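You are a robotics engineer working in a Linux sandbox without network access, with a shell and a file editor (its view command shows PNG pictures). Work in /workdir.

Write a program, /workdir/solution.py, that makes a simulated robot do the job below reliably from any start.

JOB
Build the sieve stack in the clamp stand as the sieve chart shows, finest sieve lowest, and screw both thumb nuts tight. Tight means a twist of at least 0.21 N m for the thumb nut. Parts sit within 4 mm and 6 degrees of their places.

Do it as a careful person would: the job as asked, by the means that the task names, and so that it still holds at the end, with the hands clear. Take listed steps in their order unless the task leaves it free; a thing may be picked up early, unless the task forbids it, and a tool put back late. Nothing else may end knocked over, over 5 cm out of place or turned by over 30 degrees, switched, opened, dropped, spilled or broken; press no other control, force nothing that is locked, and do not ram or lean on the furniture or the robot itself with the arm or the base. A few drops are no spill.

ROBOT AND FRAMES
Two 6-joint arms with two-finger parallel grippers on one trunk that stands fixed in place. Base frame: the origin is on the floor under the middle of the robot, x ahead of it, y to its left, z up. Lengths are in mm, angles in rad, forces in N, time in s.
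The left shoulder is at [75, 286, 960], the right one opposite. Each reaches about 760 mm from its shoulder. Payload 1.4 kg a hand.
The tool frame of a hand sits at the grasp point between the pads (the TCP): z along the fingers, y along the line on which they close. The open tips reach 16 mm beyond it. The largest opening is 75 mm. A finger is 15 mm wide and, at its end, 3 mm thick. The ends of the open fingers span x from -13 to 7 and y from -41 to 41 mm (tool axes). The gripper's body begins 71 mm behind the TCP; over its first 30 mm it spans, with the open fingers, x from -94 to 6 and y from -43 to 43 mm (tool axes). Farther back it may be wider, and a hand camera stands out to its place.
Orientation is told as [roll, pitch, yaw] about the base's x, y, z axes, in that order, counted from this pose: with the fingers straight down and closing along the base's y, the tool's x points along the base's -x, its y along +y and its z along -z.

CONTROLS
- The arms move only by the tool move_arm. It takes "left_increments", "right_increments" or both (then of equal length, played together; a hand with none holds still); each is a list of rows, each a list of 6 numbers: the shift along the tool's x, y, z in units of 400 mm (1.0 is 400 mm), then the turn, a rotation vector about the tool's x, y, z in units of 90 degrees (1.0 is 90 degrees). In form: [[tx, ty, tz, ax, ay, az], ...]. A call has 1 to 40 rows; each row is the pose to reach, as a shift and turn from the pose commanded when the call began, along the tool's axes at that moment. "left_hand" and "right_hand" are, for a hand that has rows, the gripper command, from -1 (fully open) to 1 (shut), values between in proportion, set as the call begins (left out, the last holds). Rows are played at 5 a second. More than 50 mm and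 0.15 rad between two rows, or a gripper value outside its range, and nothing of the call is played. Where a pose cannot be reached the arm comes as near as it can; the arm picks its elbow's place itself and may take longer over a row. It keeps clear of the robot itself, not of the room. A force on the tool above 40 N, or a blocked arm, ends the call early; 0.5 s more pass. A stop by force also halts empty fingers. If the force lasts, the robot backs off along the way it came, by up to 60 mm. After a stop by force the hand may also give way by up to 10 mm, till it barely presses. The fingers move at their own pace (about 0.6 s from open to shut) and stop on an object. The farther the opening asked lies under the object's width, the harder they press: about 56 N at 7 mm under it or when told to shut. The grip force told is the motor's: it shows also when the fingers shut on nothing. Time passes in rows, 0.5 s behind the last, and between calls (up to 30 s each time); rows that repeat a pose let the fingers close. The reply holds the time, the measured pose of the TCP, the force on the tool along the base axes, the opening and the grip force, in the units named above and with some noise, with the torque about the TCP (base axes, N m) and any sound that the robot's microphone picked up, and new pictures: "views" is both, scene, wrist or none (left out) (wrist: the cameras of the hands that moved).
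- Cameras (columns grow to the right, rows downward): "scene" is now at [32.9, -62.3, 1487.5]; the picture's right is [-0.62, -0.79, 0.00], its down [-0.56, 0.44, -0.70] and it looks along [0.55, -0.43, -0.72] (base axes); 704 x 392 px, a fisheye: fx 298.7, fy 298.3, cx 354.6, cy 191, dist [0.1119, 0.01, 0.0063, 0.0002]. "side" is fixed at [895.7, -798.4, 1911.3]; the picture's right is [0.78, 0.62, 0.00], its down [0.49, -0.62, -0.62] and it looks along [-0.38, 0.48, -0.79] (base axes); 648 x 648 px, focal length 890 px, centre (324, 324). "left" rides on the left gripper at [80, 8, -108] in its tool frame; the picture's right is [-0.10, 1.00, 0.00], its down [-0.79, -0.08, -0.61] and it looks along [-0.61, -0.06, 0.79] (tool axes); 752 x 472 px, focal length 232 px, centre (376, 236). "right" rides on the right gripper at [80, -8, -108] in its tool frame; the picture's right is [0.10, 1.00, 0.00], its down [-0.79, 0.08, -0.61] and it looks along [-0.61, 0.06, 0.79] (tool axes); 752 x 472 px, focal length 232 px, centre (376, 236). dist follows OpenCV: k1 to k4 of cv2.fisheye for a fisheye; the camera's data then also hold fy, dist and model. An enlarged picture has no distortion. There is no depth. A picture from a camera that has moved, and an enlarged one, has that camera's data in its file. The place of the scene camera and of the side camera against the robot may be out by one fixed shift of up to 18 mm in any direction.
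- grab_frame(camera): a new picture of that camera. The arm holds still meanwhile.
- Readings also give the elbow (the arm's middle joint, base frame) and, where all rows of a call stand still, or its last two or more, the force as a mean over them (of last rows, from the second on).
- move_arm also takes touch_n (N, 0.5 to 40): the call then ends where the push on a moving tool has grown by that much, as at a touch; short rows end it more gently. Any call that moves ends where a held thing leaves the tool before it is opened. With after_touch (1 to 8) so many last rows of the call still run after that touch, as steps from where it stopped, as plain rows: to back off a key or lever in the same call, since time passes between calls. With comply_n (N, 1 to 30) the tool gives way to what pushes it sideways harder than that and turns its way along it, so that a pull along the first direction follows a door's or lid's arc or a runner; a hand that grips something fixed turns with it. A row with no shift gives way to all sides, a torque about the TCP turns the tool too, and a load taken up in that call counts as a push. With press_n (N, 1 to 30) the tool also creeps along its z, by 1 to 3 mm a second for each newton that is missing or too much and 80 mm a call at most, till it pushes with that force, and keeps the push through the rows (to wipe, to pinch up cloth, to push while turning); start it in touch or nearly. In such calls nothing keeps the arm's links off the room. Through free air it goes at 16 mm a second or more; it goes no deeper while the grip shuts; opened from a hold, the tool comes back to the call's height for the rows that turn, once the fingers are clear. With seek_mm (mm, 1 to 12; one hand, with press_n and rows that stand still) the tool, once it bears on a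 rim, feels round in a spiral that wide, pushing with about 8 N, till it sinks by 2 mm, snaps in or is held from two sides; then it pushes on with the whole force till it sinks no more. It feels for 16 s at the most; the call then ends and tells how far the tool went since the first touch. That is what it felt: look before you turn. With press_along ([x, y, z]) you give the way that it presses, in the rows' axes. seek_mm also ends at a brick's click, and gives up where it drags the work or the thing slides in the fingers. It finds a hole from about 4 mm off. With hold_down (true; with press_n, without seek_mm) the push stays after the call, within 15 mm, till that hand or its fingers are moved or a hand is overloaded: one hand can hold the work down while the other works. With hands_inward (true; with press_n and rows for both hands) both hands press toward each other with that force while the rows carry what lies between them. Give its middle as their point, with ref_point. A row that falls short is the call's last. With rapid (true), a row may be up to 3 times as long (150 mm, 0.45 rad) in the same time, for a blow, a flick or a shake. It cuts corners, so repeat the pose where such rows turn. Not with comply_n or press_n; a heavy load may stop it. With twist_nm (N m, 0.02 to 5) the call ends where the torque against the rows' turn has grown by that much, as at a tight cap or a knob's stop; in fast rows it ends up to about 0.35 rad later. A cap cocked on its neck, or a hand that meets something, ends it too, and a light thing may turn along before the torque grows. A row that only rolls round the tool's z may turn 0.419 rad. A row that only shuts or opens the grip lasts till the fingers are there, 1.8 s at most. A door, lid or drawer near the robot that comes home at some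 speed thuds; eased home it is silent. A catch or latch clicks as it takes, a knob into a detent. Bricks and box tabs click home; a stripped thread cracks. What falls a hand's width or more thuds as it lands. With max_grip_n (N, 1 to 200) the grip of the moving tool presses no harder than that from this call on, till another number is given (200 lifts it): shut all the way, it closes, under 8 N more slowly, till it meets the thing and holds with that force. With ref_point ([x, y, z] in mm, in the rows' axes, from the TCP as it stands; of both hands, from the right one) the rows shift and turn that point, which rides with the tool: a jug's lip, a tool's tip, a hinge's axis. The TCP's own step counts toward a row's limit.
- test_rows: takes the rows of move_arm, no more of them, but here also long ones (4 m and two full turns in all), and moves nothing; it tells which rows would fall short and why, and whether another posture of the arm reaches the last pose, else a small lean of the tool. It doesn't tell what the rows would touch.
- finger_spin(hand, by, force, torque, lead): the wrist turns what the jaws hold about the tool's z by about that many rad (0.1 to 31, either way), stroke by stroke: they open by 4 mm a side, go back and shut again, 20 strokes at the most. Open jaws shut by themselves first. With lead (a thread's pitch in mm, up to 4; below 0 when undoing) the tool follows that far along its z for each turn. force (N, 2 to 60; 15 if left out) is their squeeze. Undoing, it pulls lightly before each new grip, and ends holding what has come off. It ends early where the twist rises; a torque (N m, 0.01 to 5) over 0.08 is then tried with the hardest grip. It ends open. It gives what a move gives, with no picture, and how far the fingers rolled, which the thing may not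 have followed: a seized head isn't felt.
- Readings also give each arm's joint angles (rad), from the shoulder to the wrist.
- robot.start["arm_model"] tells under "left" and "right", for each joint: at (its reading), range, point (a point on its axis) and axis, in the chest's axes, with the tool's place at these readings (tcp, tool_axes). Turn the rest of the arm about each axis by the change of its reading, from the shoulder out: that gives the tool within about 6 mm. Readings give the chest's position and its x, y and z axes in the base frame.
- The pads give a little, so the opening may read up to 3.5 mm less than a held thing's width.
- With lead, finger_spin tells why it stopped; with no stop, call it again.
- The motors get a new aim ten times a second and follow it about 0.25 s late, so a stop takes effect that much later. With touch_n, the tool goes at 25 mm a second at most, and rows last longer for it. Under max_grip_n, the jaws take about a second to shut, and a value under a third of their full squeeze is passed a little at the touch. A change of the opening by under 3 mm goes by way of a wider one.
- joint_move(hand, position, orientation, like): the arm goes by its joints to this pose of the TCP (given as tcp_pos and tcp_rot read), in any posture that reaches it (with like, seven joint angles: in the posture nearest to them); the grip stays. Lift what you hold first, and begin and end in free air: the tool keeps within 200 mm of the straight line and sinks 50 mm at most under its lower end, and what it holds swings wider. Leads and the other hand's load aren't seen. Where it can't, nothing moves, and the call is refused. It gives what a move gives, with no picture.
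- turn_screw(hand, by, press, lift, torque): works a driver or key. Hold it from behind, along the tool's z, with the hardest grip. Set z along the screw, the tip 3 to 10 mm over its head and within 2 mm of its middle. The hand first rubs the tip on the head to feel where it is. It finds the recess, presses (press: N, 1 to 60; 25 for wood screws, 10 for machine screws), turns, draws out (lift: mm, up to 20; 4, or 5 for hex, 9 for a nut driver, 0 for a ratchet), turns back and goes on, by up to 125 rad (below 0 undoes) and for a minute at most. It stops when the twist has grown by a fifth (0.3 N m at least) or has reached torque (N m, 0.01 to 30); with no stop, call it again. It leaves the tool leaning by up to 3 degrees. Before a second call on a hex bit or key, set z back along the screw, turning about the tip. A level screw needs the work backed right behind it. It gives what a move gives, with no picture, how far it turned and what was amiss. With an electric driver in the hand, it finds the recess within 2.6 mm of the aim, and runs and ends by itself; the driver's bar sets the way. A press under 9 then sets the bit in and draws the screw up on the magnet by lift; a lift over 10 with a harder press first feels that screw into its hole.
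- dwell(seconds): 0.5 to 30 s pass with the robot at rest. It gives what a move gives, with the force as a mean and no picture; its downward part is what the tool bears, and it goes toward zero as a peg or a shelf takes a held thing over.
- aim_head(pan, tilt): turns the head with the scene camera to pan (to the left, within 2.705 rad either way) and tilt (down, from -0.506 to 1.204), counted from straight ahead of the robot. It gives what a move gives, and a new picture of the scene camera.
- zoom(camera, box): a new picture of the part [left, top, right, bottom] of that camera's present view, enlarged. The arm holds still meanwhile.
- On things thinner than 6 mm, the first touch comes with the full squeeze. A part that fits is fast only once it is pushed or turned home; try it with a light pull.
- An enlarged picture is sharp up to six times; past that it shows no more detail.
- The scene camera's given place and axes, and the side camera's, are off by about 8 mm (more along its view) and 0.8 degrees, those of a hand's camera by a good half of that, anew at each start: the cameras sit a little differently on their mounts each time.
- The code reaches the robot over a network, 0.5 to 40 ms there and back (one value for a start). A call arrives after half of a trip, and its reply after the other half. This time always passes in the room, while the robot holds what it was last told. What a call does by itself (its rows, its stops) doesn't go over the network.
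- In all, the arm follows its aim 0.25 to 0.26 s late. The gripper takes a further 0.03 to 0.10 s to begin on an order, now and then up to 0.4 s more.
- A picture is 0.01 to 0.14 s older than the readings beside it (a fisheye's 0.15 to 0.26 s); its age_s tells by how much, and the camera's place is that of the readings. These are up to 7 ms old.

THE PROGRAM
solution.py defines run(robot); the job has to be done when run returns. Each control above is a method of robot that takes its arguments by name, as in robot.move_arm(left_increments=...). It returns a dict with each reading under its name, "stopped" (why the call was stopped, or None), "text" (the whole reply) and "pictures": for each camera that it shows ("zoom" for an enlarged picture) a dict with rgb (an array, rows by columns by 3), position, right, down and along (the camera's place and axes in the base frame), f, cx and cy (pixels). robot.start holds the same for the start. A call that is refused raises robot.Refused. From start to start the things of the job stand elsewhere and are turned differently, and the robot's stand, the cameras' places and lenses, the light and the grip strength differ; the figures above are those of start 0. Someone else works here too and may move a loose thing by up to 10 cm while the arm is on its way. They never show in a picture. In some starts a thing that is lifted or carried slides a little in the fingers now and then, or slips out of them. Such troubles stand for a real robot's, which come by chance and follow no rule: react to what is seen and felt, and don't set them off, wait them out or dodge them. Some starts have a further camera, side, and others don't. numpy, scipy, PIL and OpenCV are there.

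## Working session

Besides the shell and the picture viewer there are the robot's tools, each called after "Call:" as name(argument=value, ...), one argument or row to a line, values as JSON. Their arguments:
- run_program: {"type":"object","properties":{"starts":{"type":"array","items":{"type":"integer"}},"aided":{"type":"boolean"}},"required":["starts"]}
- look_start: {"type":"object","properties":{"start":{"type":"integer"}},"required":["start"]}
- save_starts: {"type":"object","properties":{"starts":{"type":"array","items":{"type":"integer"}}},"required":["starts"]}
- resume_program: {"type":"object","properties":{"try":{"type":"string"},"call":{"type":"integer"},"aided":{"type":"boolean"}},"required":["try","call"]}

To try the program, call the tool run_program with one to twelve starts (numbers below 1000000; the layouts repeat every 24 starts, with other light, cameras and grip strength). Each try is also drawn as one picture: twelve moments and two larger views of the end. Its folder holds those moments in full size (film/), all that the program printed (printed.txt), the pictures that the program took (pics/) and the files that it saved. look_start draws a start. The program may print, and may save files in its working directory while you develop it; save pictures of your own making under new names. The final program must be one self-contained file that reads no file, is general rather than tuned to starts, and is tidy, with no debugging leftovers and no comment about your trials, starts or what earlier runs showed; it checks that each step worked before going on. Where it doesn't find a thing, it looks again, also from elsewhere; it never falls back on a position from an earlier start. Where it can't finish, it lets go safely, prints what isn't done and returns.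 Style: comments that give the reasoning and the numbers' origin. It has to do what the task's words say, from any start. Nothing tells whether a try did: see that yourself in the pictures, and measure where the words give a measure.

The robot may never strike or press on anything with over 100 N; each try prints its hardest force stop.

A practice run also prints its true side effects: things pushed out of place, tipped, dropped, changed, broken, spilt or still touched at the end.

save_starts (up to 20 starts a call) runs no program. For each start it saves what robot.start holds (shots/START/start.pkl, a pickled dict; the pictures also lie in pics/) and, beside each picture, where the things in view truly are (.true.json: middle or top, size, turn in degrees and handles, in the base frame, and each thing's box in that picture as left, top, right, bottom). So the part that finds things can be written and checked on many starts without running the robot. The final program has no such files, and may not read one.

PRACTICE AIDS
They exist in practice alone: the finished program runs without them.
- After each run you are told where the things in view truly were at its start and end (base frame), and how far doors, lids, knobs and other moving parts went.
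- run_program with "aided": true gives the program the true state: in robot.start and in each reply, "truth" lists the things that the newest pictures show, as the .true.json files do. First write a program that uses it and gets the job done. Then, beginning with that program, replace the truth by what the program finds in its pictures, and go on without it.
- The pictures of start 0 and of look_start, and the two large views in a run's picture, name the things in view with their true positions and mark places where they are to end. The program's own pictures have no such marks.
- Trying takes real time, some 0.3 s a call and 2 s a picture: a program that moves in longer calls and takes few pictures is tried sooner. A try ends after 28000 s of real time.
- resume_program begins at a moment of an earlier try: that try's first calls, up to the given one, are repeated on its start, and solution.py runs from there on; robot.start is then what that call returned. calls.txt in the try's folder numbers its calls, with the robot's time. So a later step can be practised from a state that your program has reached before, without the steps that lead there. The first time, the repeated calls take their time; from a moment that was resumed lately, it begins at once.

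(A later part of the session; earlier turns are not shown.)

```bash
cd /workdir; cat src/f_plan.py; cat src/h_nuts.py
```

```text
# ---------------------------------------------------------------------------
# Planning: which arm takes a part, and how the hand is turned at both ends.
# ---------------------------------------------------------------------------

# For each shape: the opening that leaves it free, the one that holds it, and the
# fingertips' height on it. A sieve is held from inside by spreading the fingers:
# around it they would not pass between the rods.
Grip = namedtuple("Grip", "free holding height")
GRIPS = {SIEVE: Grip(15, 42, 8.5), LID: Grip(48, 0, 10.5), BAR: Grip(48, 0, 2.5),
         SLEEVE: Grip(44, 0, 3.5), NUT: Grip(50, 0, 3.5)}

# The top of the stand is in reach of a tilted hand only, but beyond 52 degrees
# the camera under the hand would meet the bench.
BENCH_TILTS = np.arange(32, 53, 2) * DEG
LEVEL_TILTS = np.arange(72, 91, 2) * DEG
HOVER = 45.0  # this far over a part the fingertips clear it, wherever it truly is
RETREAT = 80.0  # this far back the fingertips are clear of the stand and the bar
LIFT_OUT = 27.0  # takes the fingertips 5 mm over the rim of the sieve that they were in
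AMPLE = 14.0  # more ease than this gains nothing


def grip_on(shape, tilt):
    """The hand's pose in the frame of a part that it holds, heading along the part's x.
    The fingertips' lowest corners lie on the part's axis, so the pads bear along its height."""
    axes = hand_axes(0, tilt)
    corner = axes @ (7, 0, 16)
    position = GRIPS[shape].height * Z - corner
    if shape is SIEVE:
        position[0] = -1.0  # the fingers' edges then meet the rim evenly, ahead and behind
    elif tilt > BENCH_TILTS[-1]:
        position[0] = -22.0  # keeps the bar's near end out of the gripper's body
    return position, axes


def standing(position, yaw):
    return position, turn(Z * yaw)


class Carry:
    """A way to move a part: ease is the room, in mm, that its tightest spot leaves."""

    def __init__(self, ease, arm, tilt, pick_yaw, place_yaw):
        self.ease, self.arm, self.tilt, self.pick_yaw, self.place_yaw = ease, arm, tilt, pick_yaw, place_yaw


class End:
    """One end of a carry: the part's position, the hand's possible headings (any, if None),
    the stations (back, up) about it that the hand must reach, and the posts around it."""

    def __init__(self, position, yaws, stations, posts):
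        self.position, self.yaws, self.stations, self.posts = position, yaws, stations, posts

    def best_yaw(self, arm, shape, tilt, bench):
        """(ease, yaw) of the best heading. 23 mm of reach and 9 mm of clearance
        are ample, and then the heading straight out from the shoulder wins."""
        straight = bearing(self.position - arm.base)
        options = []
        for yaw in straight + np.arange(-70, 71, 7) * DEG if self.yaws is None else self.yaws:
            hand = compose(standing(self.position, yaw), grip_on(shape, tilt))
            poses = [moved(hand, up * Z - back * ahead(yaw)) for back, up in self.stations]
            ease = min(0.7 * (arm.reach(poses) - 3), AMPLE)
            if ease > 0:
                ease = min(ease, 1.6 * arm.clearances(poses, max(GRIPS[shape][:2]) - 6, self.posts, bench).min())
            options.append((ease - 2 * abs(wrap(yaw - straight)), yaw))
        return max(options)


def plan_carry(arms, shape, pick, place, bench, tilts=BENCH_TILTS):
    """The easiest way from one end to the other. The part stays level, so the tilt is the same at both."""
    carries = []
    for arm, tilt in itertools.product(arms, tilts):
        eases, yaws = zip(*(end.best_yaw(arm, shape, tilt, bench) for end in (pick, place)))
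        # Between equals, a moderate tilt, the nearer arm and a way that has not yet failed are preferred.
        ease = (min(eases) + 0.1 * max(eases) - 0.2 * abs(tilt - tilts[3]) / DEG
                + 0.005 * arm.side * (pick.position - place.position)[1]
                - 1.5 * sum(abs(tilt - tried) < 3 * DEG for tried in arm.tilts_tried))
        carries.append(Carry(ease, arm, tilt, *yaws))
    return max(carries, key=lambda carry: carry.ease)


# ---------------------------------------------------------------------------
# Screwing the nuts down.
# ---------------------------------------------------------------------------

THREAD_PITCH = 1.25  # M8
NUT_TILT = 74 * DEG  # gives the longest swings, 105 to 140 degrees
NUT_OPENING = 46.0  # 9 mm of room on each side of the head while the hand swings back
TIGHT = 0.26  # N m: the 0.21 that is asked for, and twice the reading's noise on top
HOME = 0.42  # N m: as much again as rubbing on the sleeve can take before the nut is home
PIN = 8.0  # N: pressed onto the bench like this, the stand bears 0.5 N m instead of 0.3


class Swing:
    """No hand can stand upright over a rod, so a nut is taken from the side and turned
    by swinging the whole hand about it, stroke by stroke, clockwise as seen from above."""

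    def __init__(self, job, nut):
        self.job, self.nut = job, nut
        self.arm, arc = max(self.free_arcs(), key=lambda option: len(option[1]))
        if len(arc) < 8:
            raise Trouble("no hand has room to swing about the nut")
        # The wrist's play is taken up in the first 8 degrees, before the fingers shut.
        self.yaws = np.linspace(arc[0] - 8 * DEG, arc[-1], 6)
        self.entry = arc[0] - min(45 * DEG, (arc[0] - arc[-1]) / 2)
        self.aims = []  # the commands for the turning point and for each of the yaws
        self.at_start = None  # the arm's offset and skew where a stroke begins
        self.friction = []  # the twist that the joints' friction alone shows
        self.twist = 0.0  # the highest that the nut has been given

    def place(self):
        return compose(self.job.stand.pose, self.nut.pose)

    def grip(self, yaw, back=0):
        """The head's middle lies 10 mm up, and 3 mm beyond the TCP it is well within the pads."""
        return self.place()[0] + 10 * Z - (3 + back) * ahead(yaw), hand_axes(yaw, NUT_TILT)

    def free_arcs(self):
        job = self.job
        posts = job.posts()
        posts = posts[norm(posts[:, :2] - self.place()[0][:2]) > 6]
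        yaws = job.facing() + np.arange(100, -101, -5) * DEG
        poses = [self.grip(yaw) for yaw in yaws]
        for arm in job.arms:
            free = arm.clearances(poses, NUT_OPENING, posts, job.bench) > 9
            free &= [arm.reach([pose]) > 12 for pose in poses]
            for arc in np.split(np.arange(len(yaws)), np.flatnonzero(np.diff(free)) + 1):
                yield arm, yaws[arc[free[arc]]]

    def look(self, reach=10):
        """Correct the hand's pose by the stand and the nut, and return the nut's height over its sleeve."""
        view = self.job.sight_stand(self.arm, reach, self.place())
        nut = Part("nut", NUT, self.place())
        fit = locate(view, NUT, nut.pose, 2.5, 0.5 * DEG, 0, self.job.hiding(self.arm, nut))
        if fit.support < chance_support(NUT):
            raise Trouble("the nut is not to be seen on its rod")
        shift = fit.pose[0] - nut.pose[0]
        self.arm.correct(moved(nut.pose, flat(shift) / 2), nut.pose)
        self.nut.pose = moved(self.nut.pose, shift * Z)
        return self.nut.pose[0][2] - NUT_SEAT

    def lack(self, yaw):
        return self.grip(yaw)[0] - self.arm.pose[0]

    def sweep(self, aims):
        self.arm.play(aims + aims[-1:])

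    def __enter__(self):
        """Put the open fingers around the nut."""
        job, arm = self.job, self.arm
        arm.set_opening(NUT_OPENING)
        job.travel(arm, self.grip(self.entry, 70))
        job.assemble(without=self.nut)
        job.sight_stand(arm, 25)
        arm.settle(self.grip(self.entry, 35), 2, 3)
        self.look(8)
        arm.settle(self.grip(self.entry), 2, 3)
        return self

    def rehearse(self):
        """A light push tips the stand, so the swing is first made with open
        fingers, to learn the commands that keep them centred on the nut."""
        arm = self.arm
        self.look()
        arm.move(self.grip(self.yaws[0] + 8 * DEG))
        self.aims = [arm.aim]
        for yaw in self.yaws:
            arm.move(self.grip(yaw))
            self.friction.append(arm.torque)
            self.look()
            self.aims.append(moved(arm.aim, self.lack(yaw)))
            self.at_start = self.at_start or (arm.offset, arm.skew)

    def __exit__(self, *_):
        arm = self.arm
        arm.set_opening(NUT_OPENING)
        arm.settle(self.grip(self.entry), 3, 4)
        arm.move(self.grip(self.entry, 85))
        self.job.assemble()

    def swing_back(self):
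        """Go to where a stroke begins. Returns the nut's height."""
        arm = self.arm
        for _ in range(4):
            self.sweep([aim for aim in self.aims[::-1] if heading(aim[1]) > heading(arm.aim[1])] + self.aims[:2])
            arm.offset, arm.skew = self.at_start
            height = self.look()
            self.at_start = arm.offset, arm.skew
            # Of the first 2 mm, half is the arm's scatter. More means that the stand has moved.
            lack = self.lack(self.yaws[0])
            self.aims = [moved(aim, lack - at_most(lack, 2) / 2) for aim in self.aims]
            if norm(flat(lack)) < 2.5:
                return height
        raise Trouble("the fingers do not come to rest around the nut")

    def shut(self, force):
        self.arm.set_opening(0, force)
        if not 23 < self.arm.gap < 30:
            raise Trouble(f"the fingers read {self.arm.gap:.0f} mm on a head of 28 mm")

    def stroke(self):
        """With 5 N the fingers slide on the nut sooner than drag the stand, and sinking
        by 1 mm from yaw to yaw they rather press it onto the bench than lift it."""
        self.shut(5)
        with contextlib.suppress(Slipped):
            self.sweep([moved(aim, -k * Z) for k, aim in enumerate(self.aims[2:], 1)])
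        self.arm.set_opening(NUT_OPENING)

    def run_down(self):
        """Turn the nut till it just meets its sleeve."""
        advance = THREAD_PITCH * np.ptp(self.yaws) / (2 * np.pi)
        for _ in range(2 * int((THREAD_START - NUT_SEAT) / advance)):
            height = self.swing_back()
            if height > advance / 2:
                self.stroke()
            if height < 1.5 * advance:
                return
        raise Trouble(f"the nut stays {height:.1f} mm over its sleeve")

    def stand_turns_along(self):
        """Whether the hand has turned 5 degrees less against the stand than its motors tell."""
        self.job.sight_stand(self.arm, 15, self.place(), 3 * DEG)
        return turn_vector(self.arm.skew @ self.at_start[1].T)[2] > 5 * DEG

    def firm_stroke(self):
        """Turn with a hard grip, and read the twist every 8 degrees, so that the stand
        cannot be turned by much more. Returns whether the nut has come to a stop."""
        arm = self.arm
        self.shut(55)
        aims = [pose for a, b in itertools.pairwise(self.aims[1:]) for pose in between(a, b, 50, 8.3 * DEG)]
        try:
            for aim in self.aims[1:2] + aims:
                self.sweep([arm.pressing(aim, PIN)])
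                twist = arm.torque - np.mean(self.friction)
                self.twist = max(self.twist, twist)
                if twist > HOME or twist > TIGHT and self.stand_turns_along():
                    return True
            return False
        finally:
            self.sweep([aim])
            arm.set_opening(NUT_OPENING)

    def tighten(self):
        # Two turns take up far more than any slack in the stack; by then the fingers only slide.
        for _ in range(int(4 * np.pi / np.ptp(self.yaws)) + 1):
            self.swing_back()
            if self.firm_stroke():
                break
        if self.twist < TIGHT:
            raise Trouble(f"the twist on the nut rises to {self.twist:.2f} N m only")
        print(f"A nut is tight at {self.twist:.2f} N m.")


def screw(job, which, *stages):
    """Take a nut, the right (0) or the left (1), through these stages."""
    with Swing(job, [part for part in job.fitted if part.shape is NUT][which]) as swing:
        swing.rehearse()
        for stage in stages:
            stage(swing)
```

```bash
cd /workdir; cat src/g_job.py
```

```text
# ---------------------------------------------------------------------------
# Building the stack.
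# ---------------------------------------------------------------------------

# Each part's seat in the stand's frame, in the chart's order.
SEATS = ([(name, (PLATE_TOP + level * PITCH) * Z) for level, name in enumerate(BANDS)]
         + [("lid", LID_SEAT * Z), ("bar", BAR_SEAT * Z)]
         + [(name, x * X + z * Z) for name, z in (("sleeve", SLEEVE_SEAT), ("nut", THREAD_START))
            for x in (-ROD_X, ROD_X)])

# How far over its seat a part is still engaged with what is under it.
ENGAGED = {SIEVE: SPIGOT, LID: SPIGOT, BAR: ROD_TOP - BAR_SEAT, SLEEVE: ROD_TOP - SLEEVE_SEAT,
           NUT: ROD_TOP - THREAD_START}
PLAY = 0.8  # about this far a fitted part can slide on the one under it


class Job:
    """What is known of the bench, and the steps that fit the parts."""

    def __init__(self, robot):
        self.robot = robot
        self.arms = [Arm(robot, "left"), Arm(robot, "right")]
        self.working = None  # the arm that is not parked
        self.bench = None
        self.stand = None  # its shape grows with each part that is fitted
        self.at_stand = {}  # each arm's offset and skew when it last saw the stand
        self.to_fit = list(SEATS)
        self.fitted = []  # the parts on their seats, with poses in the stand's frame
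        self.riders = []  # those of them that count to the stand's shape
        self.loose = []
        self.last_left = None  # a part where it was last brought, in the stand's frame
        self.empty = []  # a place where a hand has just looked for a part in vain
        self.spots = []  # where sieves have stood: places that surely are bench

    # -- getting about --

    def posts(self, without=None):
        return posts_of([p for p in [self.stand, *self.loose] if p and p is not without])

    def facing(self):
        """The heading that goes in between the rods."""
        return wrap(bearing(self.stand.pose[1][:, 1]), np.pi)

    def travel(self, arm, goal):
        if self.working not in (None, arm):
            self.park(self.working)
        self.working, arm.free_height = arm, 0
        arm.move(*arm.route(goal, self.posts(), self.bench or 0), step=25)

    def park(self, arm):
        """Beside the shoulder, out of the head camera's view and of the other arm's way."""
        pose = np.array([170, 450 * arm.side, 1000]) - arm.offset, hand_axes(54 * DEG * arm.side, 0)
        self.travel(arm, pose)
        self.working = None

    def park_all(self):
        for arm in self.arms:
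            self.park(arm)

    def back_out(self):
        """After a step has failed: lift the hand free, and put its load back where it was taken."""
        arm = self.working
        if arm:
            arm.rise()
            if arm.holding():
                pose, arm.offset, arm.skew = arm.taken_at
                self.set_down(arm, pose)

    # -- looking --

    def head_tiles(self, pan):
        """Enlarged pictures of the bench; 130 px of the fisheye are about 350 mm there."""
        picture = self.robot.aim_head(pan=pan, tilt=0.95)["pictures"]["scene"]
        tiles = []
        for x, y in itertools.product((380, 600), (300, 40, -220, -480)):
            middle = np.clip(fisheye_pixel(picture, np.array([x, y, BENCH_HEIGHTS.mean()])), 66,
                             np.array(picture["rgb"].shape[1::-1]) - 66)
            box = np.r_[middle - 65, middle + 65].astype(int).tolist()
            tiles.append(View.of(self.robot.zoom(camera="scene", box=box)["pictures"]["zoom"]))
        return tiles

    def survey(self):
        """Find the stand and all parts that are not yet fitted, and let each hand find the stand."""
        self.park_all()
        for pan in (-0.12, 0.15, -0.4):
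            tiles = self.head_tiles(pan)
            self.bench = self.bench if self.stand else bench_height(tiles)
            for seen in find_parts(tiles, self.bench, ["stand"], []):
                # With its x always to the left, each seat stays the same from look to look.
                self.stand = Part("stand", STAND, standing(seen.pose[0], bearing(seen.pose[1][:, 0]) % np.pi))
            if self.stand:
                break
        else:
            raise Trouble("the stand is not to be seen")
        self.assemble()
        empty, self.empty = self.empty, []
        self.loose = find_parts(tiles, self.bench, [name for name, _ in self.to_fit], [self.stand, *empty])
        self.spots = self.spots or [p.pose[0] for p in self.loose if p.shape is SIEVE]
        for arm in self.arms:
            if not arm.calibrated:
                arm.calibrate_camera()
            self.meet_stand(arm)
            if self.last_left and not any(map(self.on_stand, self.loose)):
                self.look_where_left(arm)
            if self.missing():
                self.look_from_hand(arm)

    def missing(self):
        return list((Counter(name for name, _ in self.to_fit) - Counter(p.name for p in self.loose)).elements())

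    def assemble(self, without=None):
        self.riders = [part for part in self.fitted if part is not without]
        self.stand.shape = STAND
        for part in self.riders:
            self.stand.shape = self.stand.shape.joined(part.shape, part.pose[0], PLAY)

    def meet_stand(self, arm):
        """A look at the whole stand, from so far that no error of the arm matters."""
        arm.offset, arm.skew = np.zeros(3), LEVEL
        poses = [(self.stand.pose[0] - 150 * ahead(yaw) + 150 * Z, hand_axes(yaw, 50 * DEG))
                 for yaw in self.facing() - arm.side * np.array([0, 20, 40]) * DEG]
        self.travel(arm, max(poses, key=lambda pose: min(arm.reach([pose]), 15)))
        self.sight_stand(arm, 45, angle=9 * DEG)
        self.sight_stand(arm, 10, angle=3 * DEG)

    def look_where_left(self, arm):
        """The part that was brought last may be on the stand. If there
        then is one too many of its kind, the least clear one was a mistake."""
        part = Part(self.last_left.name, self.last_left.shape, compose(self.stand.pose, self.last_left.pose))
        if self.sight_on_stand(arm, part):
            surplus = part.name not in self.missing()
            self.loose.append(part)
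            if surplus:
                self.loose.remove(min((p for p in self.loose if p.name == part.name), key=lambda p: p.support))

    def look_from_hand(self, arm):
        """Look for the missing parts from beside the stand, past what may hide them from the head."""
        beside = self.stand.pose[0] + 150 * arm.side * Y
        self.travel(arm, (beside - 130 * X + 160 * Z, hand_axes(0, 10 * DEG)))
        self.sight_stand(arm, 30)
        tiles = [arm.view(beside + [(x, y, 0)], 90) for x, y in itertools.product((-100, 80), (-110, 110))]
        self.loose += find_parts(tiles, self.bench, self.missing(), [self.stand, *self.loose])

    def hiding(self, arm, part):
        """What may hide a part from the hand's camera."""
        return arm.in_the_way() + [(p.shape, p.pose) for p in [self.stand, *self.loose]
                                   if p is not part and norm(flat(p.pose[0] - part.pose[0])) < 150]

    def sight_part(self, arm, part, reach):
        """Look at a loose part and bring the hand's pose and the part's into agreement. On the bench it
        stands level, so any lean is the hand's; on the stand it may sit cocked by up to 7 degrees."""
        view = arm.view(arm.outline(part.shape, part.pose), reach + 3)
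        cocked = self.on_stand(part) and part.shape is not BAR
        fit = locate(view, part.shape, part.pose, reach, (7 if cocked else 2.5) * DEG,
                     (1 + reach / 8) * DEG * (part.shape is BAR), self.hiding(arm, part))
        if fit.support < chance_support(part.shape):
            self.empty = [Part("nothing", Shape([], 1.0), part.pose)] if reach > 12 else []
            raise Trouble(f"the {part.name} is not where it was seen before")
        # The height and up to 12 mm sideways are the arm's error; more means that the part lies elsewhere.
        shift = flat(fit.pose[0] - part.pose[0])
        part.pose = standing(part.pose[0] + shift - at_most(shift, 12), bearing(fit.pose[1][:, 0]))
        arm.correct((fit.pose[0], part.pose[1]) if self.on_stand(part) else fit.pose, part.pose)

    def sight_stand(self, arm, reach, seat=None, angle=1.5 * DEG):
        """Look at the stand, all of it or the level of one seat. Corrects the hand's
        pose by the stand, notes where its parts have slid to, and returns the picture."""
        stand = self.stand
        points = arm.outline(stand.shape, stand.pose)
        if seat:
            points = points[np.abs(points[:, 2] - seat[0][2] + 10) < 55]
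        if arm.held:
            points = np.r_[points, arm.outline(arm.held.shape, compose(arm.pose, arm.hold))]
        view = arm.view(points, reach)
        fit = locate_widening(view, stand.shape, stand.pose, reach, angle, angle, self.hiding(arm, stand))
        if fit.support < chance_support(stand.shape):
            raise Trouble(f"the {arm.name} hand's camera does not find the stand")
        arm.correct(fit.pose, stand.pose)
        view.eye, view.axes = arm.camera_pose()
        self.at_stand[arm] = arm.offset, arm.skew
        if fit.support > SURE:
            for number, part in enumerate(self.riders, len(STAND.bodies)):
                stand.shape.places[number] += fit.slides[number]
                part.pose = moved(part.pose, fit.slides[number])
        return view

    def sight_load(self, arm, reach, view=None):
        """See how the part lies in the fingers; it may have slid since the last look."""
        part, guess = arm.held, compose(arm.pose, arm.hold)
        if not arm.holding():
            raise Trouble(f"the {part.name} is not in the fingers, which read {arm.gap:.0f} mm")
        # Size tells distance, and only a close-up gives the size of a small part well enough.
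        if not view or part.shape in (SLEEVE, NUT):
            view = arm.view(arm.outline(part.shape, guess), reach + 6)
        fit = locate_widening(view, part.shape, guess, reach, reach * DEG, reach / 3 * DEG * (part.shape is BAR),
                              [(gripper(arm.gap), arm.pose), (self.stand.shape, self.stand.pose)])
        if fit.support < chance_support(part.shape):
            raise Trouble(f"the {part.name} does not lie in the fingers as it was taken")
        if part.shape is SLEEVE:
            # Black between black fingers, it hardly shows its size. Its middle keeps the distance that it had.
            seen, known = (pose[0] + 8 * pose[1][:, 2] - view.eye for pose in (fit.pose, guess))
            fit.pose = moved(fit.pose, norm(known) * unit(seen) - seen)
        arm.hold = compose(inverse(arm.pose), fit.pose)

    def sight_fit(self, arm, seat):
        """How far the held part is from its seat: the bar at its worse hole, all else at its axis."""
        holes = np.outer((-ROD_X, ROD_X) if arm.held.shape is BAR else 0, X)
        self.sight_load(arm, 3, self.sight_stand(arm, 7, seat))
        position, axes = compose(arm.pose, arm.hold)
        return max(position - seat[0] + holes @ (axes - seat[1]).T, key=lambda miss: norm(miss[:2]))

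    def sight_on_stand(self, arm, part):
        """Whether a part that was left on the stand is there. It is given the pose in which it is seen."""
        fit = locate(self.sight_stand(arm, 12, part.pose), part.shape, part.pose, 6, 7 * DEG,
                     3 * DEG * (part.shape is BAR), self.hiding(arm, part))
        part.support = fit.support
        if fit.support > chance_support(part.shape):
            part.pose = fit.pose
        return part.pose is fit.pose

    # -- carrying --

    def pick(self, carry, part):
        arm, grip = carry.arm, GRIPS[part.shape]
        arm.tilts_tried.append(carry.tilt)
        part.pose = standing(part.pose[0], carry.pick_yaw)
        # A level hand comes in along the bar, from beyond its end, and sees it from below.
        approach = -1.8 * ahead(carry.pick_yaw) if carry.tilt in LEVEL_TILTS else Z

        def before(distance):
            return moved(compose(part.pose, grip_on(part.shape, carry.tilt)), distance * approach)

        def glance():
            # So near, the hand may hide and shade the part; the look before is then good to 2 mm.
            with contextlib.suppress(Trouble):
                self.sight_part(arm, part, 5)

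        arm.set_opening(grip.free)
        self.travel(arm, before(HOVER + 10))
        arm.free_height = before(0)[0][2] + HOVER + 10
        if self.on_stand(part):
            self.sight_stand(arm, 20)
        self.sight_part(arm, part, 8 if self.on_stand(part) else 25)
        arm.settle(before(28), 1.5, 4)
        self.sight_part(arm, part, 7)
        arm.move(before(14), before(0))
        glance()
        arm.settle(before(0), 1.2, 1.2)
        if norm(before(0)[0] - arm.pose[0]) > 5:
            raise Trouble(f"the {arm.name} hand does not get to the {part.name}")
        glance()
        self.loose.remove(part)
        arm.held, arm.hold = part, compose(inverse(arm.pose), part.pose)
        arm.taken_at = part.pose, arm.offset, arm.skew
        # A soft first touch lets the part right itself between the pads without a jolt.
        arm.set_opening(grip.holding, 10)
        arm.play([arm.aim], max_grip_n=200)
        arm.rise()
        self.sight_load(arm, 6)

    def set_down(self, arm, pose):
        """Stand the load at this pose, by feel, and lift the hand clear of it."""
        goal = compose(pose, inverse(arm.hold))
        self.travel(arm, moved(goal, HOVER * Z))
        arm.free_height = goal[0][2] + HOVER + 10
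        arm.lower(moved(goal, -20 * Z))
        self.release(arm, pose)
        arm.rise()

    def release(self, arm, pose):
        part, arm.held = arm.held, None
        part.pose = pose
        self.loose.append(part)
        self.note_left(part, pose)
        arm.set_opening(GRIPS[part.shape].free)

    def note_left(self, part, pose):
        at = compose(inverse(self.stand.pose), pose)
        self.last_left = Part(part.name, part.shape, at) if at[0][2] > PLATE_TOP / 2 else None

    def bring_over(self, arm, seat, engaged):
        """Hold the part level and 4 mm clear over its seat. The joints' play moves
        it by a mm or so at each step, so the demand eases from look to look."""
        self.sight_fit(arm, seat)
        for tolerance in np.linspace(0.8, 1.6, 8) * (1 if arm.held.shape is NUT else 1.4):
            arm.settle(compose(moved(seat, (engaged + 4) * Z), inverse(arm.hold)), 0.8, 2)
            if norm(self.sight_fit(arm, seat)[:2]) < tolerance:
                return
        raise Trouble(f"the {arm.held.name} does not come to rest over its seat")

    def lower_onto(self, arm, seat, engaged):
        """Lower the part till it is surely guided and can drop the last bit by itself; pressed
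        home it would shift the stack or rock the bar. What the camera judges least well
        is distance, so a part that catches is next tried a little nearer and farther."""
        for farther in np.array([0, -1, 1, -2]) * (1.2 if arm.held.shape is NUT else 2):
            aim = moved(seat, farther * ahead(heading(arm.pose[1])))
            self.bring_over(arm, aim, engaged)
            arm.free_height = arm.pose[0][2] + 8
            arm.lower(compose(moved(aim, engaged / 10 * Z), inverse(arm.hold)))
            miss = self.sight_fit(arm, seat)
            if miss[2] < max(2.5, engaged / 2) and norm(miss[:2]) < 6:
                return
            arm.rise()
        raise Trouble(f"the {arm.held.name} stops {norm(miss):.0f} mm from its seat")

    def set_on_stand(self, carry, position, engaged):
        arm, part = carry.arm, carry.arm.held
        seat = standing(position, carry.place_yaw)

        def over(height, back=0):
            return compose(moved(seat, height * Z - back * ahead(self.facing())), inverse(arm.hold))

        # A level hand's camera looks upward, and sees enough of the stand to find it
        # only from below the seat. It then keeps it in sight in short stages.
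        level = carry.tilt in LEVEL_TILTS
        arm.offset, arm.skew = self.at_stand[arm]
        self.travel(arm, over(-25, 80) if level else over(engaged + 22, 70))
        self.sight_load(arm, 5, self.sight_stand(arm, 20, angle=2 * DEG))
        for height, back in ((-10, 70), (engaged - 15, 60), (engaged + 8, 35)) if level else ():
            arm.settle(over(height, back), 4, 4)
            self.sight_stand(arm, 10)
        arm.settle(over(engaged + 13, 35 if level else 65), 6, 4)
        arm.move(over(engaged + 12))
        arm.free_height = over(engaged + 12)[0][2]
        self.note_left(part, seat)
        try:
            self.lower_onto(arm, seat, engaged)
            self.release(arm, seat)
        finally:
            self.withdraw(arm, part.shape)

    def withdraw(self, arm, shape):
        """Leave the stand straight backward, which is free even if the stand has been pushed."""
        if arm.holding():
            arm.rise()
        elif shape is SIEVE:
            # Tilting on by 4 degrees wins back the reach that rising costs.
            arm.settle((arm.pose[0] + LIFT_OUT * Z, arm.pose[1] @ turn(-4 * DEG * Y)), 4, 4)
        arm.move(moved(arm.pose, 6 * Z), moved(arm.pose, 6 * Z - RETREAT * ahead(heading(arm.pose[1]))))
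        arm.free_height = 0

    # -- choosing the way --

    def fit_next(self):
        name, at = self.to_fit[0]
        position = compose(self.stand.pose, (at, LEVEL))[0]
        if SHAPES[name] in (SIEVE, LID) and self.fitted:
            # The play in the sieve below is used to bring the stack back to the stand's axis.
            aside = flat(self.stand.pose[1] @ self.fitted[-1].pose[0])
            position = position + aside - at_most(aside, PLAY)
        candidates = [p for p in self.loose if p.name == name]
        if not candidates:
            raise Trouble(f"the {name} is not to be seen")
        # One that is left on the stand must be put right before another of its kind comes.
        candidates = [p for p in candidates if self.on_stand(p)] or candidates
        part = candidates[0]
        if not self.sits(part, position):
            carry, part = (self.carry_for_bar if name == "bar" else self.carry_for)(candidates, position)
            self.pick(carry, part)
            self.set_on_stand(carry, position, ENGAGED[part.shape])
            if not (self.sight_on_stand(carry.arm, part) and self.sits(part, position)):
                raise Trouble(f"the {name} does not sit on its seat")
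        self.loose.remove(part)
        seen = compose(inverse(self.stand.pose), part.pose)[0]
        self.fitted.append(Part(name, part.shape, (at + at_most(flat(seen - at), 2.5), LEVEL)))
        self.last_left = None
        self.to_fit.pop(0)
        for arm in self.arms:
            arm.tilts_tried.clear()
        self.assemble()

    def sits(self, part, position):
        """A part that has missed its rim or rod stands at least 3 mm too high, leans
        by 6 degrees or lies over 10 mm aside; a bar may also lie across the rods' line."""
        miss = part.pose[0] - position
        across = part.shape is BAR and abs(part.pose[1][:, 0] @ self.stand.pose[1][:, 1]) > 0.1
        return abs(miss[2]) < 2.2 and norm(miss) < 7 and lean(part.pose[1]) < 5 * DEG and not across

    def on_stand(self, part):
        return part.pose[0][2] > self.bench + PLATE_TOP / 2

    def end_at(self, part, position=None):
        """Where a part is taken, or another position for it. The hand's camera
        is not on the rods there, so they are given 8 mm more room."""
        along, posts = bearing(part.pose[1][:, 0]), self.posts(part)
        if not self.on_stand(part):
            posts[posts[:, 3] < 5, 3] += 8
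        return End(part.pose[0] if position is None else position,
                   (along, along + np.pi) if part.shape is BAR else None, ((0, 0), (0, 28), (0, HOVER + 10)), posts)

    def carry_for(self, candidates, position):
        """The easiest carry to a seat, and its part. Where no arm reaches both, the
        part is first stood on a free spot from which the other arm can take it."""
        shape = candidates[0].shape
        yaws = self.facing() + np.arange(-24, 25, 4) * DEG if shape in (SIEVE, LID) else None
        posts, high = self.posts(), ENGAGED[shape] + 13
        under = (norm(posts[:, :2] - position[:2]) < posts[:, 3] + 30) & (posts[:, 3] > 5)
        seat = End(position, yaws, ((0, -2), (0, high), (RETREAT, high)), posts[~under])
        direct, part = max(((plan_carry(self.arms, shape, self.end_at(p), seat, self.bench), p) for p in candidates),
                           key=lambda option: option[0].ease)
        relays = []
        for spot in self.spots if direct.ease < 5 else ():
            if all(norm(spot - p.pose[0]) > 80 for p in [self.stand, *self.loose]):
                stop = self.end_at(part, spot)
                legs = [plan_carry(self.arms, shape, *ends, self.bench)
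                        for ends in ((self.end_at(part), stop), (stop, seat))]
                relays.append((min(leg.ease for leg in legs), spot, legs))
        ease, spot, legs = max(relays, key=lambda relay: relay[0], default=(-np.inf, None, None))
        if ease < direct.ease + 2:
            return direct, part
        self.pick(legs[0], part)
        self.set_down(legs[0].arm, standing(spot, legs[0].place_yaw))
        return legs[1], part

    def carry_for_bar(self, candidates, position):
        """Only a nearly level hand can hold the bar along the rods' line over their tips, and
        such a hand cannot reach down to the bench. So the bar is first laid on the lid's knob,
        across the rods' line. Returns the carry from there onto the rods."""
        bar, = candidates
        posts, facing = self.posts(bar), self.facing()
        stations = (0, ENGAGED[BAR] + 15), (0, 10), (RETREAT, 10)

        def onto_rods(*yaws):
            rods = End(position, (facing - 90 * DEG, facing + 90 * DEG), stations, posts)
            return plan_carry(self.arms, BAR, End(position, yaws, stations, posts), rods, self.bench, LEVEL_TILTS)

        def onto_knob(yaw):
            return plan_carry(self.arms, BAR, self.end_at(bar), End(position, [yaw], stations[1:], posts), self.bench)

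        if self.on_stand(bar):
            return onto_rods(*self.end_at(bar).yaws), bar
        lay, thread = max(((onto_knob(yaw), onto_rods(yaw)) for yaw in facing + np.arange(-40, 41, 10) * DEG),
                          key=lambda pair: min(carry.ease for carry in pair))
        self.pick(lay, bar)
        self.set_on_stand(lay, position, 0)
        return thread, bar
```

```bash
cd /workdir; cat src/i_run.py; cat src/b_shapes.py; cat dev/harness.py; cat dev/m0.py; cat dev/b.sh
```

```text
# ---------------------------------------------------------------------------
# The whole job.
# ---------------------------------------------------------------------------

TRIES = 8


def steps_of(job):
    """The steps as (what they do, how). The bar rocks on the lid's knob, so neither nut
    gets tight before both are down; and as one gets tight, the stand may turn a little."""
    return [("find the parts", job.survey),
            *((f"fit the {name}", job.fit_next) for name, _ in SEATS),
            ("run the right nut down", lambda: screw(job, 0, Swing.run_down)),
            ("screw the left nut tight", lambda: screw(job, 1, Swing.run_down, Swing.tighten)),
            ("find the stand again", job.survey),
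            ("screw the right nut tight", lambda: screw(job, 0, Swing.tighten)),
            ("look the finished stack over", job.survey)]


def attempt(job, what, step):
    """Do a step. After a failure the hand is emptied and all is looked for anew."""
    for failures in range(TRIES):
        try:
            if failures:
                job.back_out()
                job.survey()
            step()
            return True
        except (Trouble, job.robot.Refused) as trouble:
            print(f"Could not {what}: {trouble}.")
    return False


def clear_hands(job):
    """Put down whatever is held and park the arms."""
    for step in (job.back_out, job.park_all):
        try:
            step()
        except (Trouble, job.robot.Refused) as trouble:
            print(f"Could not clear the hands: {trouble}.")


def run(robot):
    job = Job(robot)
    steps = steps_of(job)
    while steps and attempt(job, *steps[0]):
        steps.pop(0)
    clear_hands(job)
    if steps:
        print("Not done: " + ", ".join(what for what, _ in steps) + ".")
    else:
        print("The stack is built and both nuts are tight.")
# ---------------------------------------------------------------------------
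# Shapes: each body tells which edges it shows to an eye, and what it hides.
# ---------------------------------------------------------------------------

class Turned:
    """A body of revolution. The profile (r, z) runs up the outside and back
    down the inside; creases numbers the corners that show even face on."""

    def __init__(self, profile, creases):
        self.start = np.array(profile, float)
        self.end = np.roll(self.start, -1, 0)
        self.normal = unit((self.end - self.start)[:, ::-1] * (1, -1))
        self.creases = creases
        radius, top = self.start.max(0)
        self.box = Hull(list(itertools.product((-radius, radius), (-radius, radius), (self.start[0, 1], top))))

    def edges(self, eye, step):
        reach, facing = norm(eye[:2]) + 1e-9, bearing(eye)
        for i, (r, z) in enumerate(self.start):
            before, after = self.normal[i - 1], self.normal[i]
            if r > 0:
                angle = np.arange(0, 2 * np.pi, step / r)
                view = np.c_[reach * np.cos(angle - facing) - r, np.full(len(angle), eye[2] - z)]
                fronts = (view @ before > 0).astype(int) + (view @ after > 0)
                convex = before[0] * after[1] > before[1] * after[0]
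                angle = angle[(fronts == 1) & convex | (fronts == 2) & (i in self.creases)]
                out = np.c_[np.cos(angle), np.sin(angle), 0 * angle]
                yield r * out + z * Z, np.cross(Z, out)
            # A wall's outline runs where the view grazes it.
            length = norm(self.end[i] - self.start[i])
            if after[0] > 0.5 and length > 2:
                cosine = (r - after[1] / after[0] * (eye[2] - z)) / reach
                for side in (-1, 1) if abs(cosine) < 1 else ():
                    out = ahead(facing + side * np.arccos(cosine))
                    along = after[0] * Z - after[1] * out
                    yield line_points(r * out + z * Z, along, length, step)

    def hides(self, points, eye):
        ray = unit(eye - points)[:, None]
        p = points[:, None]
        (r0, z0), (r1, z1) = self.start.T, self.end.T
        level = z0 == z1
        slope = (r1 - r0) / np.where(level, 1, z1 - z0)
        # Hits within 1.5 mm are the edge's own surface.
        near, far = 1.5, norm(eye - points)[:, None]
        with np.errstate(all="ignore"):
            t = (z0 - p[..., 2]) / ray[..., 2]
            r = norm(p[..., :2] + t[..., None] * ray[..., :2])
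            hit = level & (t > near) & (t < far) & ((r - r0) * (r - r1) < 0)
            radius, growth = r0 + slope * (p[..., 2] - z0), slope * ray[..., 2]
            a = (ray[..., :2] ** 2).sum(-1) - growth ** 2
            b = (ray[..., :2] * p[..., :2]).sum(-1) - radius * growth
            root = np.sqrt(b * b - a * ((p[..., :2] ** 2).sum(-1) - radius ** 2))
            for t in ((root - b) / a, (-root - b) / a):
                z = p[..., 2] + t * ray[..., 2]
                hit |= ~level & (t > near) & (t < far) & ((z - z0) * (z - z1) < 0)
        return hit.any(1)


class Hull:
    """A convex body that only hides things."""

    def __init__(self, corners):
        self.planes = np.unique(ConvexHull(corners).equations.round(6), axis=0)
        self.box = self

    def edges(self, eye, step):
        return ()

    def hides(self, points, eye):
        depth = points @ self.planes[:, :3].T + self.planes[:, 3]
        rate = unit(eye - points) @ self.planes[:, :3].T + 1e-12
        t = -depth / rate
        enter = np.where(rate < 0, t, 1.5).max(1)
        return np.where(rate > 0, t, 1e9).min(1) > enter + 0.1


class Block(Hull):
    """A box with upright bores, given as (x, radius)."""

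    def __init__(self, size, bores=()):
        self.half = np.array(size) / 2
        self.middle = self.half * Z
        self.bores = bores
        super().__init__([self.middle + self.half * s for s in itertools.product((-1, 1), repeat=3)])

    def edges(self, eye, step):
        eye = eye - self.middle
        for k, s, t in itertools.product(range(3), (-1, 1), (-1, 1)):
            i, j = (k + 1) % 3, (k + 2) % 3
            if s * eye[i] > self.half[i] or t * eye[j] > self.half[j]:
                corner = self.middle + self.half * (s * LEVEL[i] + t * LEVEL[j] - LEVEL[k])
                yield line_points(corner, LEVEL[k], 2 * self.half[k], step)
        for x, r in self.bores if abs(eye[2]) > self.half[2] else ():
            angle = np.arange(0, 2 * np.pi, step / r / 2)
            out = np.c_[np.cos(angle), np.sin(angle), 0 * angle]
            yield self.middle + x * X + np.sign(eye[2]) * self.half * Z + r * out, np.cross(Z, out)


class Wire:
    """A fixed outline, for a body that is always seen from the same side."""

    def __init__(self, corners):
        self.corners = np.array(corners, float)
        self.box = self

    def edges(self, eye, step):
        return [line_points(a, unit(b - a), norm(b - a), step) for a, b in itertools.pairwise(self.corners)]

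    def hides(self, points, eye):
        return np.zeros(len(points), bool)


def line_points(start, along, length, step):
    n = max(1, round(length / step))
    return start + np.outer((np.arange(n) + 0.5) * length / n, along), np.tile(along, (n, 1))


class Shape:
    """Bodies that move as one. step is the spacing of the edge samples, and posts are upright
    cylinders (x, y, radius, height) that cover it, to keep clear of. Each body has
    its place in the shape's frame, and a play by which it may slide sideways from there."""

    def __init__(self, bodies, step, posts=(), places=0.0, plays=0.0):
        self.bodies, self.step, self.posts = bodies, step, posts
        self.places, self.plays = np.zeros((len(bodies), 3)) + places, np.zeros(len(bodies)) + plays

    def joined(self, other, at, play):
        """This shape with another one set on it."""
        return Shape(self.bodies + other.bodies, self.step,
                     self.posts + [(x + at[0], y + at[1], r, top + at[2]) for x, y, r, top in other.posts],
                     np.r_[self.places, other.places + at], np.r_[self.plays, other.plays + play])

    def hides(self, pose, points, eye):
        points, eye = (points - pose[0]) @ pose[1], (eye - pose[0]) @ pose[1]
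        hidden = np.zeros(len(points), bool)
        for body, at in zip(self.bodies, self.places):
            # Only lines of sight that pass through the body's box need a closer look.
            ask = np.flatnonzero(~hidden & body.box.hides(points - at, eye - at))
            hidden[ask] = body.hides(points[ask] - at, eye - at)
        return hidden

    def edges(self, pose, eye, others=()):
        """Points and tangents, in the shape's frame, and the bodies' numbers, of the edges
        that the eye sees past the shape itself and past others, a list of (shape, pose)."""
        found = [(points + at, tangents, np.full(len(points), number))
                 for number, (body, at) in enumerate(zip(self.bodies, self.places))
                 for points, tangents in body.edges((eye - pose[0]) @ pose[1] - at, self.step)]
        edges = [np.concatenate(column) for column in zip(*found)]
        for shape, where in [(self, pose), *others]:
            seen = ~shape.hides(where, pose[0] + edges[0] @ pose[1].T, eye)
            edges = [column[seen] for column in edges]
        return edges


# The parts' sizes, as measured on the parts. Each frame sits under the middle
# of its part; the bar's and the stand's x runs through both holes or rods.
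ROD_X, ROD_TOP, PLATE_TOP = 58.0, 246.0, 14.0
SPIGOT = 6.0  # how deep a sieve or the lid sits in the sieve below
PITCH = 30.0 - SPIGOT
LID_SEAT = PLATE_TOP + 7 * PITCH
BAR_SEAT = LID_SEAT + 22
SLEEVE_SEAT = BAR_SEAT + 12
NUT_SEAT = SLEEVE_SEAT + 16
THREAD_START = ROD_TOP - 7  # a nut slides on this far before its thread takes

ROD = Turned([(0, PLATE_TOP), (3.95, PLATE_TOP), (3.95, 218), (3.7, 218), (3.7, 245), (2.7, ROD_TOP), (0, ROD_TOP)],
             (2,))
RING = Turned([(26.8, PLATE_TOP), (30.5, PLATE_TOP), (30.5, 19), (26.8, 19)], range(4))
STAND = Shape([ROD, ROD, Block((149.5, 75, 12)), RING], 2.5,
              [(x, y, 29, 19) for x in (-52, 0, 52) for y in (-15, 15)]
              + [(x, 0, 4, ROD_TOP) for x in (-ROD_X, ROD_X)], [-ROD_X * X, ROD_X * X, 2 * Z, 0 * Z])
SIEVE = Shape([Turned([(0, 0), (23.7, 0), (25.8, 2.2), (25.8, 6), (28, 6), (29, 6.7), (29, 7.9), (27.5, 9.1),
                       (27.5, 10.4), (27.5, 26.3), (29, 28.2), (29, 29), (28.4, 30), (27.2, 30), (26.5, 29.3),
                       (26.5, 7), (0, 7)], (8, 9, 14))], 1.5, [(0, 0, 29, 30)])
LID = Shape([Turned([(0, 0), (24, 0), (25.8, 2.2), (25.8, 6), (29, 6), (29, 8), (12, 8), (12, 21.2), (11.2, 22),
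                     (0, 22)], (5, 6, 7))], 1.2, [(0, 0, 29, 8), (0, 0, 12, 22)])
BAR = Shape([Block((144, 24, 12), [(-ROD_X, 5.15), (ROD_X, 5.15)])], 2.0, [(x, 0, 14, 12) for x in range(-60, 61, 15)])
SLEEVE = Shape([Turned([(5, 0), (9.5, 0), (10, 0.5), (10, 15.5), (9.5, 16), (5, 16)], (3, 5))],
               0.6, [(0, 0, 10, 16)])
NUT = Shape([Turned([(4.2, 0), (7.5, 0), (8, 0.5), (8, 5), (13, 5), (14, 6), (14, 14), (13, 15), (4.2, 15)],
                    (6, 8))], 0.7, [(0, 0, 14, 15)])

# A finger in the tool frame: corners (x, z) of its wedge, and its thickness at each.
FINGER = [(7, 16, 2.5), (-4.5, 16, 2.5), (-55, -45, 20), (-92, -55, 24), (-92, -65, 26), (7, -65, 26)]
# The outline that the fully open fingers show to their own camera.
FINGERTIPS = Shape([Wire(np.array([(7, 44.9, -12), (7, 43, -1.6), (7, 40, 15), (7, 37.5, 16), (-4.5, 37.5, 16),
                                   (-18, 37.5, 0.9)]) * (1, side, 1)) for side in (-1, 1)], 0.7)


def gripper(gap):
    """The fingers at this opening, and the body behind them."""
    return Shape([Hull([(x, side * (gap / 2 + k * thick), z) for x, z, thick in FINGER for k in (0, 1)])
                  for side in (-1, 1)] + [Hull(list(itertools.product((-94, 6), (-43, 43), (-101, -71))))], 1.0)


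# ---- development harness (never part of the final program) ----
import pickle, io, traceback, time, os
from PIL import Image
np.set_printoptions(precision=1, suppress=True, linewidth=200, legacy='1.25')
G = globals()
_print = print; _log = open('log.txt', 'w')
def print(*a, **k):
    t = str(a[0])
    if t.startswith('Could not'): a = (SPY.n, *a)
    _print(*a, file=_log, flush=True)
    if not t.startswith(('  ', '==')) and ' PICK ' not in t: _print(*a)
SHN = {id(G[k]): k for k in ('SIEVE','LID','BAR','SLEEVE','NUT','STAND','FINGERTIPS')}
class Spy:
    def __init__(s, robot, n=0):
        s.r = robot; s.n = n; s.start = robot.start; s.Refused = robot.Refused; s.truth = robot.start.get('truth'); s.t = 0; s.last = {}; s.cost = {}
    def __getattr__(s, name):
        def call(**k):
            s.n += 1; t0 = time.time(); r = getattr(s.r, name)(**k); s.cost.setdefault(name, []).append(time.time() - t0)
            if r.get('truth') and r.get('pictures'): s.truth = r['truth']
            s.t = r.get('t', s.t)
            if 'left_tcp_pos' in r: s.last = r
            odd = [x for x in r if 'reach' in x or 'sound' in x or 'heard' in x]
            if r.get('stopped') or odd: print(f'  !! {s.n}', r.get('stopped'), [(x[:40], str(r[x])[:80]) for x in odd])
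            return r
        return call
SPY = None; T0 = time.time()
def _draw(view, shape, pose, others, im=None, col=(0,255,255)):
    im = np.ascontiguousarray(view.rgb.astype(np.uint8)).copy() if im is None else im
    P, T, _ = shape.edges(pose, view.eye, others); px, _ = view.outline(pose, P, T)
    for u, v in px[view.shows(px)]: cv2.circle(im, (int(round(u)), int(round(v))), 1, col, -1)
    return im
class _P(pickle.Pickler):
    def persistent_id(s, o):
        if o is SPY: return 'SPY'
        if id(o) in SHN: return SHN[id(o)]
        if isinstance(o, type) and G.get(o.__name__) is o and o.__module__ == Job.__module__: return o.__name__
    def reducer_override(s, o):
        if not isinstance(o, type) and type(o).__module__ == Job.__module__: return (object.__new__, (type(o),), {k: v for k, v in o.__dict__.items() if k not in ('smooth', 'maps')})
        return NotImplemented
class _U(pickle.Unpickler):
    def persistent_load(s, k): return G[k]
def dump(o, f):
    with open(f, 'wb') as h: _P(h).dump(o)
def load(f): return _U(open(f, 'rb')).load()
_locate = locate; _last = [None, None]; FITS = []
def locate(v, shape, guess, reach, tilt, yaw=0.0, others=()):
    t0 = time.time(); fit = _locate(v, shape, guess, reach, tilt, yaw, others)
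    nm = SHN.get(id(shape), 'ASM'); extra = ''; drawn = shape
    at = np.zeros(3) if nm not in ('ASM', 'STAND') else Z * np.clip(v.eye[2] - 50 - guess[0][2], 0, 240)
    if nm == 'ASM' and fit.slides is not None:
        drawn = Shape(shape.bodies, shape.step, (), shape.places + fit.slides); extra = f'top {(guess[1] @ drawn.places[min(len(drawn.places) - 1, 11)])[:2]}'
    print(f'  {SPY.n} {nm} r{reach:g} s{fit.support:.2f} d', fit.pose[0] + fit.pose[1] @ at - guess[0] - guess[1] @ at, 'a', turn_vector(fit.pose[1] @ guess[1].T) / DEG, extra, f'{time.time()-t0:.1f}s')
    im = _draw(v, drawn, fit.pose, others, _last[1] if _last[0] == SPY.n else None, (255,0,255) if _last[0] == SPY.n else (0,255,255)); _last[:] = SPY.n, im
    Image.fromarray(im[::-1, ::-1]).save(f'f{SPY.n:04d}.jpg', quality=80)
    FITS.append(dict(n=SPY.n, sum=int(v.rgb.astype(np.int64).sum()), cam=(v.eye, v.axes, v.f, v.centre), shape=_desc(shape), guess=guess, reach=reach, tilt=tilt, yaw=yaw, others=[(_desc(s), p) for s, p in others], pose=fit.pose, support=fit.support, slides=fit.slides))
    return fit
def _desc(s):
    if id(s) in SHN: return SHN[id(s)]
    if type(s.bodies[0]) is Hull:
        P = s.bodies[1].planes; return ('GRIPPER', 2 * P[np.argmin(P[:, 1]), 3])
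    return ('ASM', [(next(k for k in SHN.values() if G[k].bodies[0] is b), at.copy()) for b, at in zip(s.bodies[4:], s.places[4:])])
def tr(names, near):
    C = [t for t in SPY.truth or [] if any(n in t['name'] for n in names)]
    return min(C, key=lambda t: norm(np.array(t['centre']) - near)) if C else None
def wrap_method(cls, name, before=None, after=None):
    f = getattr(cls, name, None)
    if f is None: return
    def g(s, *a, **k):
        if before: before(s, *a, **k)
        r = f(s, *a, **k)
        if after: after(s, r, *a, **k)
        return r
    setattr(cls, name, g)
def _fit_after(job, miss, arm, seat, *a):
    p = compose(arm.pose, arm.hold); nm = arm.held.name.split()[-1]
    t = tr(['test sieve' if nm == 'sieve' else nm], p[0]); s = tr(['clamp stand'], p[0]); extra = ''
    if t and s:
        T = np.array(t['centre'], float) - t['size'][2] / 2 * Z - np.array([*s['centre'][:2], 775]); extra = f"true {T - (seat[0] - job.stand.pose[0])} tilt {t.get('tilt')} yaw {t['yaw']} stand {s['centre'][:2]} {s['yaw']} {s.get('tilt')}"
    print(f'  {SPY.n} miss', miss, f'lean {lean(p[1])/DEG:.1f} gap {arm.gap}', extra)
wrap_method(Job, 'sight_fit', after=_fit_after)
wrap_method(Job, 'pick', before=lambda j, c, p: print(f'{SPY.n} t={SPY.t:.0f} PICK {p.name}', p.pose[0], f'{c.arm.name} tilt {c.tilt/DEG:.0f} yaw {c.pick_yaw/DEG:.0f}/{c.place_yaw/DEG:.0f} ease {c.ease:.0f}'),
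            after=lambda j, r, c, p: print(f'  held gap {c.arm.gap} hold', c.arm.hold[0], 'offset', c.arm.offset, 'skew', turn_vector(c.arm.skew) / DEG))
wrap_method(Job, 'survey', after=lambda j, r, *a, **k: print(f'  {SPY.n}', "survey", len(j.loose), 'of', len(j.to_fit), 'bench', round(j.bench, 1), j.stand.pose[0]))
wrap_method(Arm, 'lower', after=lambda a, r, goal, *x, **k: print(f'  {SPY.n} lowered', a.pose[0] - goal[0], 'cmd', a.aim[0] - a.reading[0]))
MOVES = []
wrap_method(Arm, 'play', after=lambda a, r, aims, *x, **k: MOVES.append((SPY.n, a.name, a.aim, a.reading, a.gap, SPY.last[a.name + '_force'], SPY.last[a.name + '_wrist_torque'], (len(aims), SPY.last[a.name + '_grasp_force']))))
def checkpoint(job):
    dump(job, f'state{SPY.n:04d}.pkl'); print(f'== checkpoint {SPY.n} t {SPY.t:.0f} wall {time.time() - T0:.0f}')
def tru(p):
    t = tr(['nut'], p); s = tr(['clamp stand'], p)
    return f"nut {t and (t['centre'], t['yaw'])} st {s and (s['centre'][:2], s['yaw'], s.get('tilt'))}".replace('.0', '')
wrap_method(Swing, 'swing_back', after=lambda s, h: print(f'  {SPY.n} h {h:.2f}', s.lack(s.yaws[0]), tru(s.place()[0])))
wrap_method(Swing, 'rehearse', after=lambda s, h: print(f'  {SPY.n} rehearsed', s.arm.name, s.yaws / DEG, s.friction))
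def run(robot):
    global SPY
    SPY = Spy(robot, RESUME[1] if RESUME else 0)
    try:
        main(load(f'/workdir/runs/{RESUME[0]}/state{RESUME[1]:04d}.pkl') if RESUME else None)
    except Exception: print(traceback.format_exc()[-900:])
    dump(FITS, 'fits.pkl'); dump(MOVES, 'moves.pkl'); print('calls', SPY.n, 't', SPY.t, 'wall', round(time.time() - T0), {k: (len(v), round(sum(v))) for k, v in SPY.cost.items()})
def main(job):
    if job is None: job = Job(SPY); job.done = 0
    else: job.assemble()
    steps = steps_of(job)[job.done:]
    while steps and attempt(job, *steps[0]):
        steps.pop(0); job.done += 1; checkpoint(job)
    clear_hands(job); print('left', len(steps))
#!/bin/bash
# dev/b.sh MAIN [RUN CALL]: builds a development solution.py
cd /workdir; { cat src/*.py dev/harness.py; if [ -n "$2" ]; then echo "RESUME = ('$2', $3)"; else echo "RESUME = None"; fi; cat dev/$1.py; } > solution.py; python3 -m py_compile solution.py
```

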